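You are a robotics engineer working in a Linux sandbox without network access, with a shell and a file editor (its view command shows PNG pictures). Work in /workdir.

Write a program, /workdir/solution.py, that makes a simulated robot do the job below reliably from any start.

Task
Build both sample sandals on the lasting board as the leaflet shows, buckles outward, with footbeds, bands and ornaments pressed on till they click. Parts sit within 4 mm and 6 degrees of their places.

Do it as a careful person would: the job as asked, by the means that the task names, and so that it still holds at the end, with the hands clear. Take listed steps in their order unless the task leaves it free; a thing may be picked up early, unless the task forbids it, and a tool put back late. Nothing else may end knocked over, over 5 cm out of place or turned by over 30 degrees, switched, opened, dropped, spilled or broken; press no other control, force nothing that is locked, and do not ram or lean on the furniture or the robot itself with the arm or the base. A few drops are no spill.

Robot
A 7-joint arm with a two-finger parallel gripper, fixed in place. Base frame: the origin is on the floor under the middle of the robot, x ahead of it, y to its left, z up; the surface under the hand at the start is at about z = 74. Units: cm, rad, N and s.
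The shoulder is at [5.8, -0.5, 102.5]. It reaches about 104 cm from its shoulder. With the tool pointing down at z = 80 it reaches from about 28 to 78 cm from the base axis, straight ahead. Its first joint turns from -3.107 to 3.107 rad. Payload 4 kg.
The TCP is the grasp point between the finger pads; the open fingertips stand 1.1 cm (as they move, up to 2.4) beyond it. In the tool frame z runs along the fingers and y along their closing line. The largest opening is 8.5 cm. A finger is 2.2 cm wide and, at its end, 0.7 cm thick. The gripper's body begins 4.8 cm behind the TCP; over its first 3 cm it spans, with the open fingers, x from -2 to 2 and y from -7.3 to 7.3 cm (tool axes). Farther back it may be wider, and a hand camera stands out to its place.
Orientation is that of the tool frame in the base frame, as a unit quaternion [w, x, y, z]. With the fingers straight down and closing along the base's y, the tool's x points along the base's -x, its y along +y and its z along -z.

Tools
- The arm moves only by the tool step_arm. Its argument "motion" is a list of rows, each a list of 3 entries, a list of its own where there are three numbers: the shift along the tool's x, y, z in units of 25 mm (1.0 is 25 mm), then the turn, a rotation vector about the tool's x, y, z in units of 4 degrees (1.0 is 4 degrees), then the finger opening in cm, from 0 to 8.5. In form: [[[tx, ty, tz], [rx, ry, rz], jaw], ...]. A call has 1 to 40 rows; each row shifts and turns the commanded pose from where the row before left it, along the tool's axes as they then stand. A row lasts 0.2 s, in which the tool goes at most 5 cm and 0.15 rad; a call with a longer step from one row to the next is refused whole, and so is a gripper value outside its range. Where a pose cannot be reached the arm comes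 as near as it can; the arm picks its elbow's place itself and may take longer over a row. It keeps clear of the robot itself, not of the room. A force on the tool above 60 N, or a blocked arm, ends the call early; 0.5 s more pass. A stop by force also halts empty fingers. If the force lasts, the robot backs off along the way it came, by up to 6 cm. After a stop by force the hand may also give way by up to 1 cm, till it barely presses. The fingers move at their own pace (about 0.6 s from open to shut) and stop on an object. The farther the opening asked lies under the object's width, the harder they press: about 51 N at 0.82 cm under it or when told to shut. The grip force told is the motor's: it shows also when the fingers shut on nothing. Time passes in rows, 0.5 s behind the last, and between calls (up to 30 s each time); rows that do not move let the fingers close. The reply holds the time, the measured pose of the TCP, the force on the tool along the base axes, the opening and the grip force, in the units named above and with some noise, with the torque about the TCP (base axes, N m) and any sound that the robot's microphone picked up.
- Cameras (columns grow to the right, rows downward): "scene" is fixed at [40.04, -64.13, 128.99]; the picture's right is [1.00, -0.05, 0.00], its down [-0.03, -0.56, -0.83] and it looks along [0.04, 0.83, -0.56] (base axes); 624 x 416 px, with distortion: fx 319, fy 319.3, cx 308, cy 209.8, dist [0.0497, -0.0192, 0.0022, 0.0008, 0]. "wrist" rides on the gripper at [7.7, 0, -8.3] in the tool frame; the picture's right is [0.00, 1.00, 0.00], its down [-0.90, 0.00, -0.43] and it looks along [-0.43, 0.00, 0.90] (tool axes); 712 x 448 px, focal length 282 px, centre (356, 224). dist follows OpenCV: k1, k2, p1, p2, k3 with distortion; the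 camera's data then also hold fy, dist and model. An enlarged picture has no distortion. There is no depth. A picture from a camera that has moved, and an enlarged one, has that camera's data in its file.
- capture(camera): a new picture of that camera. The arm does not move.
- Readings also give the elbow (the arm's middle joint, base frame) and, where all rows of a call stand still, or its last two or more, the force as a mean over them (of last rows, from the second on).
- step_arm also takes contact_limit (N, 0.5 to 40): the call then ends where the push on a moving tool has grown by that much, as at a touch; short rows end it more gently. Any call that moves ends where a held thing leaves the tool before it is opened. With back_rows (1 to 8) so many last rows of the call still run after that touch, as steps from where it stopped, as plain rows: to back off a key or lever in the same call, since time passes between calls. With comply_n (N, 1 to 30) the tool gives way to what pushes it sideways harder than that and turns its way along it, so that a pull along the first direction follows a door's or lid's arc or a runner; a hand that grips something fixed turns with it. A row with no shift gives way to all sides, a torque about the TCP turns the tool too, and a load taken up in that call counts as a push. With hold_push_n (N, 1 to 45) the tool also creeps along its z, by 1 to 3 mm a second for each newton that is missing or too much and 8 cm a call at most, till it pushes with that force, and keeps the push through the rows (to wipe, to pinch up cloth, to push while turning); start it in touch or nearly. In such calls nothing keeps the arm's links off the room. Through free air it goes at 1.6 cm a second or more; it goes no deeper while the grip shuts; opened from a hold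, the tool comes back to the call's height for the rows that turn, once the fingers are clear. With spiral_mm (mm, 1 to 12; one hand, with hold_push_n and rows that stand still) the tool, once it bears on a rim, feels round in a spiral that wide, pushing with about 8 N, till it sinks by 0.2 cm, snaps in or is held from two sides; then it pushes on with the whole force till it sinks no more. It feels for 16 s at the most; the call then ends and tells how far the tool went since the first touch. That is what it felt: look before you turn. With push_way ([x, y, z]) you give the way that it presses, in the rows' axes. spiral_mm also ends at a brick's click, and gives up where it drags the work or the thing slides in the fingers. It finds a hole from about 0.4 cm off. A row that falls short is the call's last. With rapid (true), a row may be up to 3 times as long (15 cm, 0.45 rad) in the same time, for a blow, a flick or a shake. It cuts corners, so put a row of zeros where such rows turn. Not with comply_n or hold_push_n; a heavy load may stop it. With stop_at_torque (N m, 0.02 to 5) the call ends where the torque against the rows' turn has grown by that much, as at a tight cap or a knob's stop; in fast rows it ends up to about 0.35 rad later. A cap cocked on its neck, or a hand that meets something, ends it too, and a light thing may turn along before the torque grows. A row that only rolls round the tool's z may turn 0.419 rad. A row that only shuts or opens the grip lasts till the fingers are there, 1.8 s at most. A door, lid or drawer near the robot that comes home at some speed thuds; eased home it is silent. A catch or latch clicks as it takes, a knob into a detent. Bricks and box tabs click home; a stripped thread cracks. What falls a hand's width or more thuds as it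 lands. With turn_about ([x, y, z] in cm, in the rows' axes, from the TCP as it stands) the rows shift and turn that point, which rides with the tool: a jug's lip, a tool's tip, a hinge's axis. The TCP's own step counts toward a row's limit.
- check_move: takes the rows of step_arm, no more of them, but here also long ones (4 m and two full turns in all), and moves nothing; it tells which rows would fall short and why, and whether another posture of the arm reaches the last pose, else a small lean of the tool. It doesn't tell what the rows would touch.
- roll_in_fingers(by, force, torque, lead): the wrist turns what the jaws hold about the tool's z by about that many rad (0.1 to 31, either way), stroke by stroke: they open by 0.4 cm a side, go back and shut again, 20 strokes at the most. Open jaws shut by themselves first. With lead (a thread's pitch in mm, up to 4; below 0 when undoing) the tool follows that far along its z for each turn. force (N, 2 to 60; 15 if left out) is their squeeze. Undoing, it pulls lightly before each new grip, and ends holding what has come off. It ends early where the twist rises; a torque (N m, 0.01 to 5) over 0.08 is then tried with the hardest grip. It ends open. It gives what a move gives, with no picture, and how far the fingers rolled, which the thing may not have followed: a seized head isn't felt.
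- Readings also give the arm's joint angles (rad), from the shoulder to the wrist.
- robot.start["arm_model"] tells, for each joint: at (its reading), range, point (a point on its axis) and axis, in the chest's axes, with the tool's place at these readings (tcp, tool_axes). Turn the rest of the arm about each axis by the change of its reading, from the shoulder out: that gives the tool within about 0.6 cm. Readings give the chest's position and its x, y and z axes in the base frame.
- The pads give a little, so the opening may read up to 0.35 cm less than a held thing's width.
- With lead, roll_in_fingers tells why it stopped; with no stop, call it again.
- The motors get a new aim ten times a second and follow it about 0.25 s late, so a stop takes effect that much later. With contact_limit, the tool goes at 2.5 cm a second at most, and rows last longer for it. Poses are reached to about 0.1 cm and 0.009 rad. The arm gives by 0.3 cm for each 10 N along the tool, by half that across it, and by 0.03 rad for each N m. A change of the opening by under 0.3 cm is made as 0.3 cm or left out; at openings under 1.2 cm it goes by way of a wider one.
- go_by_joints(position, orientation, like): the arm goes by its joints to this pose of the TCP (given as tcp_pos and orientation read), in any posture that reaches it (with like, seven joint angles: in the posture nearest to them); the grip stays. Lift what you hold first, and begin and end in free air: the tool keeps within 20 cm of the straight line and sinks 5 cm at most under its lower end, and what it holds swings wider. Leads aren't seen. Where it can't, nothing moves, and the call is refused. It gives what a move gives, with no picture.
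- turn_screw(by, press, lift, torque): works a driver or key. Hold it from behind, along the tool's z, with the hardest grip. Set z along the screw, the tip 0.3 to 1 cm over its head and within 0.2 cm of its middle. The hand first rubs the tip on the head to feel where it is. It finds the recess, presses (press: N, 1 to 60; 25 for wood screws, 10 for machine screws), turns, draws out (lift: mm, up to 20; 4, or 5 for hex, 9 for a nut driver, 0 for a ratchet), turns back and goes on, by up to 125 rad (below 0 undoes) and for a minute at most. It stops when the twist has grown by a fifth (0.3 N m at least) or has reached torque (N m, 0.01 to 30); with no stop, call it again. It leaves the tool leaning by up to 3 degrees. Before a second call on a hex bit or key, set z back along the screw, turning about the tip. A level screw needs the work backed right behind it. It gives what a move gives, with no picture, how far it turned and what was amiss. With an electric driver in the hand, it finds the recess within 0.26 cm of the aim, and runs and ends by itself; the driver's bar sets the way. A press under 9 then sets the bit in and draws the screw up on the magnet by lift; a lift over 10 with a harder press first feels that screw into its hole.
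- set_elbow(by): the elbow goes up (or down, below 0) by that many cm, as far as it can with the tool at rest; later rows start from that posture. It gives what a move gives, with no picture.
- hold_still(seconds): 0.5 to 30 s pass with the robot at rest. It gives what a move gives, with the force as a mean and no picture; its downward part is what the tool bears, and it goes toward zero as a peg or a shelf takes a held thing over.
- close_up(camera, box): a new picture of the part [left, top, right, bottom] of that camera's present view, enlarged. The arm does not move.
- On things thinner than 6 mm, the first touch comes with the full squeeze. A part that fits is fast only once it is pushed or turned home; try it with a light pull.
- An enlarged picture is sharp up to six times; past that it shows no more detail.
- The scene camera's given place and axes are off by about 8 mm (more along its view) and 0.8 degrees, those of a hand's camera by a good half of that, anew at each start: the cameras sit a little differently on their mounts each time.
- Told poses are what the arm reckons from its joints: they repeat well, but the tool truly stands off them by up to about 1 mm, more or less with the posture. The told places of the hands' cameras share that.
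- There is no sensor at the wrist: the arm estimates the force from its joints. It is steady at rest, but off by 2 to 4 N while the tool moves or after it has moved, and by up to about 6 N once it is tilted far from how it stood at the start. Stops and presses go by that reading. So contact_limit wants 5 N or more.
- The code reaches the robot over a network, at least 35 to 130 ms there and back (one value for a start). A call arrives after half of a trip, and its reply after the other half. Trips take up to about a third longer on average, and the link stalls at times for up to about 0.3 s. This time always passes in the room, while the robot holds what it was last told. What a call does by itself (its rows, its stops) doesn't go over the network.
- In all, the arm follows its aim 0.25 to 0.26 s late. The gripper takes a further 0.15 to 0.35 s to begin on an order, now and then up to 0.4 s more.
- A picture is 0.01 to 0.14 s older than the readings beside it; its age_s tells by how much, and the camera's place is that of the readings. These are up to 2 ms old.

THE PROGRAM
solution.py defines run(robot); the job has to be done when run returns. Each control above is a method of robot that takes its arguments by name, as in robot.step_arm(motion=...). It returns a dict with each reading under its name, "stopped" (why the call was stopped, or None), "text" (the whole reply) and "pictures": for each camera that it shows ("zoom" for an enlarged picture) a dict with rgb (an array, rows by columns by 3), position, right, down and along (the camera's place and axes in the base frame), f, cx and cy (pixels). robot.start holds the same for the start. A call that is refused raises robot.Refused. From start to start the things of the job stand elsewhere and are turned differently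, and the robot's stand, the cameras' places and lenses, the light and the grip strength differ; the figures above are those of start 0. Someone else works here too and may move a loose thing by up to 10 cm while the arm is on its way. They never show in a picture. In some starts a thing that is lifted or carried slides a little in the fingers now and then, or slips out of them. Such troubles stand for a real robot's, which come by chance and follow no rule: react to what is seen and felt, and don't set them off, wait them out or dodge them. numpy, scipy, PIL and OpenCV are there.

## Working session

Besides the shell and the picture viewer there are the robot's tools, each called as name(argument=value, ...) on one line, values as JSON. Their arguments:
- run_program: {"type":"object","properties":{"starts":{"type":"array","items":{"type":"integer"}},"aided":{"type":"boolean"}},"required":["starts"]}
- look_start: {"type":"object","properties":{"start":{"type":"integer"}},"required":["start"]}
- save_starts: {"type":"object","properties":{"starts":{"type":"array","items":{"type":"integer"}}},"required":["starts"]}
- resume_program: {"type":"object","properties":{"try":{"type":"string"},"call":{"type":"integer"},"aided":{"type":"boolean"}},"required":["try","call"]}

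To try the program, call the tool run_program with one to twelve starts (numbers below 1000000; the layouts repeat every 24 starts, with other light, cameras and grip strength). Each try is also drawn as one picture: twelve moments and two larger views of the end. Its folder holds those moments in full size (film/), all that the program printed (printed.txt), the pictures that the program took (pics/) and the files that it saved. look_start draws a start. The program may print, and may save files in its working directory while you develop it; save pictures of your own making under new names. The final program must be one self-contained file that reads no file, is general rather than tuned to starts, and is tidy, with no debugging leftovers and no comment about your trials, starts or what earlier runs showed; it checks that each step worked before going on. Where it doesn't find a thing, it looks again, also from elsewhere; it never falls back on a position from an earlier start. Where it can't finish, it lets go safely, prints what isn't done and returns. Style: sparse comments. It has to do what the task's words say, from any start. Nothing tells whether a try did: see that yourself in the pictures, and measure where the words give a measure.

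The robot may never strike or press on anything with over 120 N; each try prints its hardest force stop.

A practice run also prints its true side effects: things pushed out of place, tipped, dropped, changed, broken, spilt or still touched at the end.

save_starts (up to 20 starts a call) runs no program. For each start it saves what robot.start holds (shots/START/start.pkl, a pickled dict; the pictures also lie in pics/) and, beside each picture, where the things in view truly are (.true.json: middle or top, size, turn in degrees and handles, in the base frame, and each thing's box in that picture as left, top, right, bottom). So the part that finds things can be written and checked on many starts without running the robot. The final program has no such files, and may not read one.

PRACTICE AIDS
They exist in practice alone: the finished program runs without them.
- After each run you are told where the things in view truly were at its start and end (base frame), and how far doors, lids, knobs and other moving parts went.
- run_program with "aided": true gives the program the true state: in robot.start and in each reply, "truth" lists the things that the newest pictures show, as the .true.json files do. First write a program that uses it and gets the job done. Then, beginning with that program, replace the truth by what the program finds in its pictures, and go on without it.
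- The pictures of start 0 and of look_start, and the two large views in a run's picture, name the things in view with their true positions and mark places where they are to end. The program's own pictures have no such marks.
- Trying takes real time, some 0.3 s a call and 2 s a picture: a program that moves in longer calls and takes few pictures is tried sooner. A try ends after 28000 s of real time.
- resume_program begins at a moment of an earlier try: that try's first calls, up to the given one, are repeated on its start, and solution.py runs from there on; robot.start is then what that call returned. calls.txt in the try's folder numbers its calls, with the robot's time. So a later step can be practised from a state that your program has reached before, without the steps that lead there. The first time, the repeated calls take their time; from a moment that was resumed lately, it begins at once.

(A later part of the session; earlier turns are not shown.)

```bash
cd /workdir && ls && wc -l src/*.py && cat build.sh
```

```text
build.sh
dev.py
dev_fit.py
dev_img.py
dev_kin.py
lg.sh
lib0.py
mont.py
pics
resume.py
runs
shots
sl.sh
solution.py
src
start0
tmp
   72 src/a_head.py
  113 src/b_shapes.py
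  173 src/c_view.py
  196 src/d_parts.py
  123 src/e_arm.py
  155 src/f_room.py
   86 src/g_eyes.py
  168 src/h_find.py
  206 src/i_bench.py
  163 src/j_plan.py
  312 src/k_work.py
 1767 total
#!/bin/bash
# build.sh [extra files...]: concatenates src/*.py (+ extras) into solution.py
cd /workdir; cat src/*.py "$@" > solution.py; python3 -c "import ast;ast.parse(open('/workdir/solution.py').read())"; wc -l solution.py
```

```bash
cd /workdir && cat src/a_head.py src/b_shapes.py src/c_view.py src/d_parts.py
```

```text
"""Builds the two sample sandals on the lasting board. Units: cm, rad, N."""
import contextlib
import copy
import functools
import itertools

import cv2
import numpy as np
from scipy.optimize import least_squares
from scipy.sparse.csgraph import dijkstra
from scipy.spatial import KDTree
from scipy.spatial.transform import Rotation

X, Y, Z = np.eye(3)
TABLE = 74.0


def turn(axis, angle):
    vectors = np.multiply.outer(angle, axis)
    return Rotation.from_rotvec(vectors.reshape(-1, 3)).as_matrix().reshape(np.shape(angle) + (3, 3))


def pose(R=np.eye(3), p=(0, 0, 0)):
    T = np.zeros(np.broadcast_shapes(np.shape(R)[:-2], np.shape(p)[:-1]) + (4, 4))
    T[..., :3, :3], T[..., :3, 3], T[..., 3, 3] = R, p, 1
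    return T


def shift(x=0.0, y=0.0, z=0.0):
    return pose(p=(x, y, z))


def planar(x, y, yaw, z=TABLE):
    return pose(turn(Z, yaw), (x, y, z))


def twist(v):
    return pose(Rotation.from_rotvec(v[3:]).as_matrix(), v[:3])


def untwist(T):
    return np.r_[T[:3, 3], Rotation.from_matrix(T[:3, :3]).as_rotvec()]


def inv(T):
    R = np.swapaxes(T[..., :3, :3], -1, -2)
    return pose(R, -(R @ T[..., :3, 3:])[..., 0])


def apply(T, points):
    return points @ T[:3, :3].T + T[:3, 3]


def unit(v):
    return v / (np.linalg.norm(v, axis=-1, keepdims=True) + 1e-12)


def heading(v):
    return np.arctan2(v[1], v[0])


def apart(A, B):
    v = untwist(inv(A) @ B)
    return np.linalg.norm(v[:3]), np.linalg.norm(v[3:])


def grid(*axes):
    return np.stack(np.meshgrid(*axes, indexing='ij'), -1).reshape(-1, len(axes))


class Trouble(Exception):
    """A step did not work."""


# ---------------------------------------------------------------- shapes

class Shape:
    """Edge samples and solids of a thing, in its own frame."""

    def __init__(self):
        self.points = self.tangents = self.faces_a = self.faces_b = np.zeros((0, 3))
        self.smooth = np.zeros(0, bool)
        self.marks = np.zeros(0, bool)
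        self.solids = []
        self.hulls = []

    def add_edges(self, points, tangents, face_a, face_b, smooth=False, mark=False):
        def more(old, new):
            return np.concatenate([old, np.broadcast_to(new, (len(points),) + old.shape[1:])])
        self.points, self.tangents = more(self.points, points), more(self.tangents, tangents)
        self.faces_a, self.faces_b = more(self.faces_a, face_a), more(self.faces_b, face_b)
        self.smooth, self.marks = more(self.smooth, smooth), more(self.marks, mark)

    def add_mark(self, outline, z, step):
        """A drawn line, or the rim of a hole, on a top face."""
        points, tangents = resample(outline, step)
        self.add_edges(points + z * Z, tangents, Z, Z, mark=True)

    def add_prism(self, outline, low, high, step, frame=np.eye(4), mark=False):
        R = frame[:3, :3]
        points, tangents = resample(outline, step)
        outward = np.cross(tangents, Z)
        for z, face in ((low, -Z), (high, Z)):
            self.add_edges(apply(frame, points + z * Z), tangents @ R.T, R @ face, outward @ R.T, mark=mark)
        corners = np.c_[outline, np.zeros(len(outline))]
        after = np.cross(unit(np.roll(corners, -1, 0) - corners), Z)
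        before = np.roll(after, 1, 0)
        bend = np.cross(before, after)[:, 2]
        keep = bend > 1e-3
        count = int(np.ceil((high - low) / step))
        for z in low + (np.arange(count) + 0.5) * (high - low) / count:
            self.add_edges(apply(frame, corners[keep] + z * Z), R @ Z, before[keep] @ R.T, after[keep] @ R.T,
                           smooth=bend[keep] < 0.9, mark=mark)
        origin = outline.min(0) - 0.1
        raster = np.zeros(tuple(np.ceil((outline.max(0) + 0.1 - origin) * 50).astype(int)[::-1]), np.uint8)
        cv2.fillPoly(raster, [np.round((outline - origin) * 50 - 0.5).astype(np.int32)], 1)
        self.solids.append((inv(frame), origin, cv2.erode(raster, np.ones((3, 3))), low, high))
        self.hulls.append([apply(frame, corners + z * Z) for z in (low, high)])

    def squeezed(self, held, share):
        """The shape as it looks when the fingers have squeezed it to a share of its width."""
        squeeze = inv(held) @ np.diag([1, share, 1, 1]) @ held
        shape = copy.copy(self)
        shape.points, shape.tangents = apply(squeeze, self.points), self.tangents @ squeeze[:3, :3].T
        shape.solids = [(frame @ np.linalg.inv(squeeze), *rest) for frame, *rest in self.solids]
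        return shape

    def contains(self, points):
        inside = np.zeros(points.shape[:-1], bool)
        for frame, origin, raster, low, high in self.solids:
            q = apply(frame, points)
            cell = np.clip(((q[..., :2] - origin) * 50).astype(int), 0, np.array(raster.shape[::-1]) - 1)
            inside |= (raster[cell[..., 1], cell[..., 0]] > 0) & (q[..., 2] > low + 0.02) & (q[..., 2] < high - 0.02)
        return inside


def resample(outline, step):
    ring = np.c_[np.vstack([outline, outline[:1]]), np.zeros(len(outline) + 1)]
    run = np.r_[0, np.cumsum(np.linalg.norm(np.diff(ring, axis=0), axis=1))]
    count = max(8, int(run[-1] / step))
    at = (np.arange(count) + 0.5) * run[-1] / count
    side = np.searchsorted(run, at) - 1
    tangents = unit(ring[side + 1] - ring[side])
    return ring[side] + tangents * (at - run[side])[:, None], tangents


def circle(radius, x=0.0, y=0.0, count=32):
    angle = np.arange(count) * 2 * np.pi / count
    return np.c_[x + radius * np.cos(angle), y + radius * np.sin(angle)]


def rectangle(length, width, x=0.0, y=0.0):
    return np.array([[-1, -1], [1, -1], [1, 1], [-1, 1]]) * [length / 2, width / 2] + [x, y]


def rounded(length, width, radius):
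    angle = np.linspace(0, np.pi / 2, 6)
    middles = rectangle(length - 2 * radius, width - 2 * radius)
    return np.vstack([middle + radius * np.c_[np.cos(angle + start), np.sin(angle + start)]
                      for middle, start in zip(middles, np.pi / 2 * np.arange(2, 6))])


def grown(outline, by):
    along = unit(np.roll(outline, -1, 0) - np.roll(outline, 1, 0))
    return outline + by * np.c_[along[:, 1], -along[:, 0]]


def sided(outline, side):
    return outline if side > 0 else outline[::-1] * [1, -1]


def hull_of(points):
    return cv2.convexHull(points[:, :2].astype(np.float32))[:, 0].astype(float)


def drawn(outlines, shape):
    image = np.zeros(shape, np.uint8)
    for outline in outlines:
        cv2.fillPoly(image, [(outline * 16 + 0.5).astype(np.int32)], 1, shift=4)
    return image


def swollen(mask, radius):
    size = 2 * int(round(radius)) + 1
    return cv2.dilate(mask.astype(np.uint8), cv2.getStructuringElement(cv2.MORPH_ELLIPSE, (size, size))) > 0


# ---------------------------------------------------------------- seeing

def fingertip(gap):
    """How far the fingertips stand beyond the TCP."""
    return np.sqrt(5.7 ** 2 - (gap / 2 - 0.54) ** 2) - 3.23


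def hand_boxes(gap):
    """Middles and half sizes of fingers, links and palm, in the tool frame."""
    tip, boxes = fingertip(gap), [[0, 0, -8.7, 2.0, 3.8, 3.4], [0, 0, -8.3, 1.3, 5.9 + gap / 6, 2.7]]
    for side in (-1, 1):
        boxes += [[0, side * (gap / 2 + 0.37), tip - 0.7, 1.1, 0.37, 0.7],
                  [0, side * (gap / 2 + 0.67), tip - 2.7, 1.1, 0.67, 1.3],
                  [0, side * (gap / 2 + 1.5), tip - 5.6, 2.0, 1.6, 1.7]]
    return np.array(boxes)


def behind_hand(eye, points, gap):
    rays = points - eye + 1e-9
    hidden = np.zeros(points.shape[:-1], bool)
    for box in hand_boxes(gap):
        a, b = ((box[:3] + s * (box[3:] + 0.15) - eye) / rays for s in (-1, 1))
        enter, leave = np.minimum(a, b).max(-1), np.maximum(a, b).min(-1)
        hidden |= (enter < leave) & (leave > 0) & (enter < 1)
    return hidden


def told_camera(picture):
    u, _, vt = np.linalg.svd(np.column_stack([picture['right'], picture['down'], picture['along']]))
    return pose(u @ vt, picture['position'])


class View:
    """A picture of the wrist camera."""

    def __init__(self, picture, tool, mount, correction, gap):
        self.told, self.tool, self.gap = tool @ mount, tool, gap
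        self.camera = self.told @ correction
        self.f, self.centre = picture['f'], np.array([picture['cx'], picture['cy']], float)
        self.rgb = cv2.GaussianBlur(np.asarray(picture['rgb'], np.float32), (0, 0), 0.7)
        self.size = np.array(self.rgb.shape[1::-1])

    def project(self, points, camera=None):
        camera = self.camera if camera is None else camera
        q = (points - camera[:3, 3]) @ camera[:3, :3]
        return self.f * q[..., :2] / np.maximum(q[..., 2:], 0.1) + self.centre

    def sample(self, pixels, image=None):
        at = (pixels - 0.5).astype(np.float32)
        return cv2.remap(self.rgb if image is None else image, at[..., 0], at[..., 1], cv2.INTER_LINEAR,
                         borderMode=cv2.BORDER_REPLICATE)

    def shows(self, points):
        """Which points are in the picture and not behind the hand."""
        pixels = self.project(points)
        to_tool = inv(self.tool)
        return (((pixels > 4) & (pixels < self.size - 4)).all(-1)
                & ~behind_hand(apply(to_tool, self.camera[:3, 3]), apply(to_tool, points), self.gap))

    def visible_edges(self, shape, T, others=()):
        eye = apply(inv(T), self.camera[:3, 3]) - shape.points
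        front_a, front_b = (shape.faces_a * eye).sum(1) > 0, (shape.faces_b * eye).sum(1) > 0
        index = np.flatnonzero(np.where(shape.smooth, front_a != front_b, front_a | front_b))
        points = apply(T, shape.points[index])
        shown = self.shows(points)
        index, points = index[shown], points[shown]
        rays = points[:, None] + unit(self.camera[:3, 3] - points)[:, None] * np.r_[0.1:8:0.12, 8:14:0.2][:, None]
        hidden = np.zeros(len(index), bool)
        for solid, place in [(shape, T), *others]:
            hidden |= solid.contains(apply(inv(place), rays)).any(1)
        return index[~hidden]


class Edges:
    """What a view shows across each visible edge sample of a shape near the pose T."""

    def __init__(self, view, shape, T, reach, others=()):
        self.view, self.index = view, view.visible_edges(shape, T, others)
        if len(self.index) < 12:
            raise Trouble('too little of the thing is in view')
        self.points, self.marks = shape.points[self.index], shape.marks[self.index]
        world = apply(T, self.points)
        self.pixels = view.project(world)
        along = unit(view.project(world + 0.01 * shape.tangents[self.index] @ T[:3, :3].T) - self.pixels)
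        self.normals = np.c_[along[:, 1], -along[:, 0]]
        self.scale = view.f / np.linalg.norm(world.mean(0) - view.camera[:3, 3])
        half = int(np.ceil(reach * self.scale)) + 4
        self.offsets = np.arange(-half, half + 0.1, 0.5)
        line = self.pixels[:, None] + self.offsets[:, None] * self.normals[:, None]
        colour = sum(view.sample(line + s * along[:, None]) for s in (-1.5, 0, 1.5)) / 3
        self.slope = np.linalg.norm(np.gradient(colour, 0.5, axis=1), axis=2)
        light = cv2.blur(colour.mean(2), (9, 1)) + 30
        self.strength = self.slope / light
        s = self.strength
        self.peaks = np.zeros(s.shape, bool)
        self.peaks[:, 1:-1] = ((self.slope[:, 1:-1] >= self.slope[:, :-2]) & (self.slope[:, 1:-1] > self.slope[:, 2:])
                               & (s[:, 1:-1] > 0.035) & (self.slope[:, 1:-1] > 2.5))

    def moved(self, T, camera=None):
        """How far each sample lies across its edge at another pose, in pixels."""
        return ((self.view.project(apply(T, self.points), camera) - self.pixels) * self.normals).sum(1)

    def scores(self, moves, blur):
        """Support by the picture for each row of moves."""
        ridge = np.where(self.peaks, self.strength / (self.strength + 0.06), 0).astype(np.float32)
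        ridge = cv2.dilate(ridge, np.ones((1, 2 * int(blur * self.scale) + 1)))
        ridge = cv2.GaussianBlur(ridge, (0, 1), max(1.5, blur * self.scale), sigmaY=0.01)
        column = np.clip(np.round(2 * (moves - self.offsets[0])).astype(np.int32), 0, len(self.offsets) - 1)
        return ridge[np.arange(len(ridge)), column].sum(-1)

    def found(self, expected, spread):
        """The likeliest edge on each line, and its weight."""
        weight = self.strength / (self.strength + 0.15) * self.peaks
        weight = weight * np.exp(-0.5 * ((self.offsets - expected[:, None]) / spread) ** 2)
        row, j = np.arange(len(weight)), np.clip(weight.argmax(1), 1, len(self.offsets) - 2)
        a, b, c = (self.slope[row, j + k] for k in (-1, 0, 1))
        fine = np.clip((a - c) / (2 * (a - 2 * b + c) - 1e-6), -1, 1)
        return self.offsets[j] + 0.5 * fine, weight[row, j]


def derivative(function, count):
    zero = function(np.zeros(count))
    return np.column_stack([(function(step) - zero) * 1e4 for step in np.eye(count) * 1e-4])


def fit(views, shape, guess, spread, frame=np.eye(4), others=(), search=True):
    """The pose that best matches the edges in the views, and the share of edges that were found.

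    spread: how far the guess may be off along and about the axes of frame (given in the shape's axes).
    """
    spread, back = np.asarray(spread, float), inv(frame)
    lever = np.linalg.norm(apply(back, shape.points), axis=1).max()
    size = spread * [1, 1, 1, lever, lever, lever]
    free = np.argsort(-size)[:3]

    def at(v):
        return guess @ frame @ twist(v) @ back

    def slopes(edges, v):
        return derivative(lambda d: edges.moved(at(v + d)), 6)

    v = np.zeros(6)
    for share in (1.0, 0.25) if search else ():
        seen = [Edges(view, shape, at(v), share * size[free].sum(), others) for view in views]
        step = max(share * size.max() / 8, 0.03)
        trials = np.zeros((1, 6)) + grid(*(np.linspace(-1, 1, 2 * int(np.ceil(share * size[k] / step)) + 1)
                                           * share * spread[k] for k in free)) @ np.eye(6)[free]
        score = sum(e.scores(trials.astype(np.float32) @ slopes(e, v).T.astype(np.float32), step) for e in seen)
        v = v + trials[np.argmax(score * (1 - 0.03 * (((v + trials) / spread) ** 2).sum(1)))]
    for reach in (0.12, 0.05):
        seen = [Edges(view, shape, at(v), 3 * reach, others) for view in views]
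        for _ in range(5):
            H, g = np.diag(4 / spread ** 2), -4 * v / spread ** 2
            for e in seen:
                J, now = slopes(e, v), e.moved(at(v))
                target, weight = e.found(now, max(1.2, 0.6 * reach * e.scale))
                weight = weight / (1 + (target - now) ** 2) * 0.3
                H, g = H + J.T @ (J * weight[:, None]), g + J.T @ (weight * (target - now))
            v = v + np.linalg.solve(H, g)
    return at(v), support(views, shape, at(v), others)


def support(views, shape, T, others=(), marks=None):
    hits = []
    for view in views:
        e = Edges(view, shape, T, 0.1, others)
        target, weight = e.found(np.zeros(len(e.index)), 1.5)
        hit = (np.abs(target) < max(1.2, 0.04 * e.scale)) & (weight > 0.03)
        hits.append(hit if marks is None else hit[e.marks == marks])
    hits = np.concatenate(hits)
    return hits.sum() / max(len(hits), 6)


# ---------------------------------------------------------------- the parts
# Board and soles: x towards the heel, y towards the right sandal. Bands: x along the sole, z from the feet up.

SOLE = np.array([
    (-10.99, -0.52), (-10.74, -1.41), (-10.49, -2), (-10.26, -2.36), (-9.98, -2.7), (-9.45, -3.1),
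    (-8.51, -3.51), (-7.76, -3.69), (-4.51, -3.69), (-3.71, -3.6), (-1.95, -3.26), (-0.04, -2.76),
    (0.96, -2.61), (4.92, -2.62), (7.18, -2.8), (7.78, -2.79), (8.43, -2.69), (9.03, -2.54), (9.53, -2.37),
    (9.92, -2.14), (10.21, -1.89), (10.62, -1.36), (10.87, -0.72), (11, -0.18), (10.98, 0.22), (10.81, 0.86),
    (10.61, 1.37), (10.32, 1.76), (9.98, 2.07), (9.54, 2.34), (8.49, 2.68), (7.69, 2.81), (3.38, 2.92),
    (1.42, 3.05), (0.06, 3.21), (-0.98, 3.41), (-2.18, 3.58), (-3.94, 3.75), (-4.68, 3.78), (-5.62, 3.73),
    (-6.17, 3.65), (-7.67, 3.33), (-8.52, 3.01), (-9.51, 2.44), (-9.82, 2.22), (-10.2, 1.85), (-10.65, 1.21),
    (-10.97, 0.37)])
LEFT, RIGHT = -1, 1
BOARD_TOP, RECESS, SANDAL_Y = 2.0, 0.3, 5.2
THICKNESS = {'outsole': 0.7, 'midsole': 1.0, 'footbed': 1.0}
PEGS, PEG_TOP = (-5.0, 7.8), 2.2
SLOT_DEPTH, WALL, STUD = 0.6, 0.3, 0.55
# Place on the right footbed (x, y), half width, height and breadth.
BANDS = {'toe band': (-6.62, -0.18, 2.89, 3.3, 2.0),
         'buckle band': (-2.78, 0.18, 2.735, 4.29, 2.0),
         'instep band': (1.2, 0.2, 2.2, 5.29, 2.2)}
ORNAMENTS = {'concho': 'instep band', 'flower': 'toe band'}
LEAFLET_WIDTH, LEAFLET_SIDE = 42.0, np.array([(0, 0), (-15.5, 26.5), (-16.5, 26.5), (-19.3, 0)])
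ARCH_AXES = pose(np.array([[0, 0, 1], [1, 0, 0], [0, 1, 0]]))


def leaflet_shape():
    shape = Shape()
    run, rise = LEAFLET_SIDE[1]
    length = np.hypot(run, rise)
    shape.add_prism(rectangle(length, LEAFLET_WIDTH, -length / 2), -0.3, 0, 0.7, pose(turn(Y, np.arctan2(rise, -run))))
    return shape


def last_shape():
    shape = Shape()
    for middle, scale, top in ((0, (0.98, 0.85), 1.2), (0.4, (0.92, 0.72), 2.6), (3.8, (0.61, 0.48), 4.3), (6.5, (0.35, 0.3), 6.6)):
        shape.add_prism(sided(SOLE[::2] * scale + [middle, 0], LEFT), 0, top, 2.0)
    return shape


def recesses():
    return [sided(grown(SOLE, 0.17) + [0, SANDAL_Y], side) for side in (LEFT, RIGHT)]


def board_shape():
    shape = Shape()
    shape.add_prism(rounded(24.8, 20.84, 1.0), 0, BOARD_TOP, 0.5)
    for outline in recesses():
        shape.add_mark(outline, BOARD_TOP, 0.5)
    return shape


def sole_shape(kind, side):
    shape = Shape()
    shape.add_prism(sided(SOLE, side), 0, THICKNESS[kind] - 0.08, 0.35)
    if kind == 'outsole':
        for x in PEGS:
            shape.add_prism(circle(0.35, x, count=12), THICKNESS[kind], PEG_TOP, 0.25, mark=True)
    if kind == 'midsole':
        for x in PEGS:
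            shape.add_mark(circle(0.455, x), THICKNESS[kind] - 0.12, 0.2)
    if kind == 'footbed':
        for x, y, half, _, breadth in BANDS.values():
            for leg in (-half, half):
                shape.add_mark(rectangle(breadth + 0.17, 0.47, x, side * y + leg), THICKNESS[kind] - 0.03, 0.2)
    return shape


def band_shape(kind):
    _, _, half, height, breadth = BANDS[kind]
    angle = np.linspace(0, np.pi, 41)
    radius = (np.abs(np.cos(angle)) ** 2.8 + np.sin(angle) ** 2.8) ** (-1 / 2.8)
    arch = np.c_[half * radius * np.cos(angle), SLOT_DEPTH + (height - SLOT_DEPTH) * radius * np.sin(angle)]
    arch = np.vstack([(half, 0), arch, (-half, 0)])
    along = unit(np.gradient(arch, axis=0))
    out = np.c_[along[:, 1], -along[:, 0]] * WALL / 2
    shape = Shape()
    shape.add_prism(np.vstack([arch + out, (arch - out)[::-1]]), -breadth / 2, breadth / 2, 0.2, ARCH_AXES)
    if kind == 'buckle band':
        frame = pose(turn(X, np.radians(-54)), (0, 2.355, 3.645))
        shape.add_prism(rounded(2.0, 2.0, 0.25), -0.13, 0.13, 0.2, frame, mark=True)
    else:
        shape.add_prism(circle(0.225, count=12), 0, STUD - 0.05, 0.15, shift(z=height + WALL / 2), mark=True)
    return shape


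def ornament_shape(kind):
    shape = Shape()
    if kind == 'concho':
        shape.add_prism(circle(1.2), 0, 0.65, 0.12)
    else:
        angle = np.arange(96) * 2 * np.pi / 96
        shape.add_prism(circle(1.0, count=96) * (1.058 + 0.294 * np.abs(np.cos(4 * angle)))[:, None], 0, 0.7, 0.12)
        shape.add_mark(circle(0.5), 0.82, 0.12)
    return shape


def lying(kind, up):
    """A band on one of its rims, with its middle over the origin."""
    _, _, _, height, breadth = BANDS[kind]
    return shift(z=breadth / 2) @ pose(turn(Y, -up * np.pi / 2)) @ shift(z=-height / 2)


def finger_grasps(x, z, lean, yaw, y, width):
    """Tool poses in a part's frame, with the camera on either side.

    The fingers close along y, their tips are centred on (x, z), and the hand leans from z towards x.
    """
    for flip in (0, np.pi):
        R = turn(Z, yaw) @ turn(Y, lean) @ pointing_down(flip)
        yield pose(R, np.array([x, y, z]) - fingertip(width - 0.2) * R[:, 2]), width


def pinch_point(lean):
    """Where the middle of the fingertips lies from their lowest corner, when that bears near a given spot."""
    return -np.clip(2 * lean, -0.7, 0.7) * np.cos(lean), 1.1 * abs(np.sin(lean))


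def sole_grasps(kind, side):
    points = resample(sided(SOLE, side), 0.1)[0]
    for x, lean in itertools.product((2.6, 4.6, -5.4, 7.4), np.radians(range(-56, 57, 7))):
        near = points[np.abs(points[:, 0] - x) < 0.8]
        lines = [np.polyfit(near[near[:, 1] * s > 0, 0] - x, near[near[:, 1] * s > 0, 1], 1) for s in (-1, 1)]
        slope, y = np.mean(lines, 0)
        dx, dz = pinch_point(lean)
        for grasp, width in finger_grasps(x + dx, 0.14 + dz, lean, slope, y, lines[1][1] - lines[0][1]):
            yield grasp, width, 0.08 * abs(x - 1) + lean ** 2


def band_grasps(kind):
    _, _, half, _, breadth = BANDS[kind]
    for lean in np.radians(range(-146, 147, 4)):
        if abs(lean) > 1.1 and round(np.degrees(lean)) % 12 not in (2, 10):
            continue
        dx, dz = pinch_point(lean)
        z = SLOT_DEPTH + 0.25 + dz if abs(lean) < 1.1 else 1.45
        spots = [dx] * int(abs(lean) < 0.9) + [np.sign(lean) * (0.16 - breadth / 2 + 1.1 * abs(np.cos(lean)))] * int(abs(lean) > 0.45)
        for x in spots:
            for grasp, width in finger_grasps(x, z, lean, 0, 0, 2 * half + WALL):
                yield grasp, width, 0.4 * abs(x - dx) * (abs(lean) < 1.1)


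def ornament_grasps(kind):
    for yaw, lean in itertools.product(np.radians(range(0, 360, 45 if kind == 'flower' else 15)),
                                       np.radians(range(0, 57, 7))):
        dx, dz = pinch_point(lean)
        for grasp, width in finger_grasps(0, 0.14 + dz, lean, yaw, 0, 2.7 if kind == 'flower' else 2.4):
            yield shift(*turn(Z, yaw) @ X * dx) @ grasp, width, lean ** 2


class Part:
    """A part of one sandal: its shape, how it rests and is held, where it is, and where it belongs on its base."""

    def __init__(self, kind, side, base):
        self.kind, self.side, self.base = kind, side, base
        self.name = f"{'left' if side == LEFT else 'right'} {kind}"
        self.pose, self.done, self.clicked, self.presses = None, False, False, 0
        self.clicks = kind not in ('outsole', 'midsole')
        self.rests, turns = [np.eye(4)], 1
        if kind in THICKNESS:
            self.shape, grasps = sole_shape(kind, side), sole_grasps(kind, side)
            self.seat = shift(z=THICKNESS[base.kind]) if base else shift(0, side * SANDAL_Y, BOARD_TOP - RECESS)
            self.depth = PEG_TOP - sum(THICKNESS[below.kind] for below in self.bases()) if base else RECESS
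            self.top = np.array([1.4, 0, THICKNESS[kind]])
        elif kind in BANDS:
            self.shape, grasps = band_shape(kind), band_grasps(kind)
            x, y, _, height, _ = BANDS[kind]
            self.seat = planar(x, side * y, np.pi * (side == LEFT), THICKNESS['footbed'] - SLOT_DEPTH)
            self.depth, self.top = SLOT_DEPTH, (height + WALL / 2) * Z
            turns = 1 if kind == 'buckle band' else 2
            self.rests += [lying(kind, 1), lying(kind, -1)][:3 - turns]
        else:
            self.shape, grasps = ornament_shape(kind), ornament_grasps(kind)
            self.seat, self.depth, self.top = shift(*base.top), STUD, 0.9 * Z
            turns = 8 if kind == 'flower' else 24
        self.symmetries = pose(turn(Z, np.arange(turns) * 2 * np.pi / turns))
        self.grasps, self.widths, self.costs = map(np.array, zip(*grasps))
        self.twins = KDTree(self.grasps.reshape(-1, 16)).query(
            (self.symmetries[:, None] @ self.grasps).reshape(turns, -1, 16))[1]
        self.points = np.vstack([ring for hull in self.shape.hulls for ring in hull])

    def bases(self):
        return [self.base, *self.base.bases()] if self.base else []


def make_parts():
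    """All parts, in the order in which the leaflet puts them on."""
    parts = {}
    order = [('outsole', None), ('midsole', 'outsole'), ('footbed', 'midsole'), ('instep band', 'footbed'),
             ('buckle band', 'footbed'), ('toe band', 'footbed'), *ORNAMENTS.items()]
    for (kind, base), side in itertools.product(order, (LEFT, RIGHT)):
        parts[kind, side] = Part(kind, side, parts.get((base, side)))
    return list(parts.values())
```

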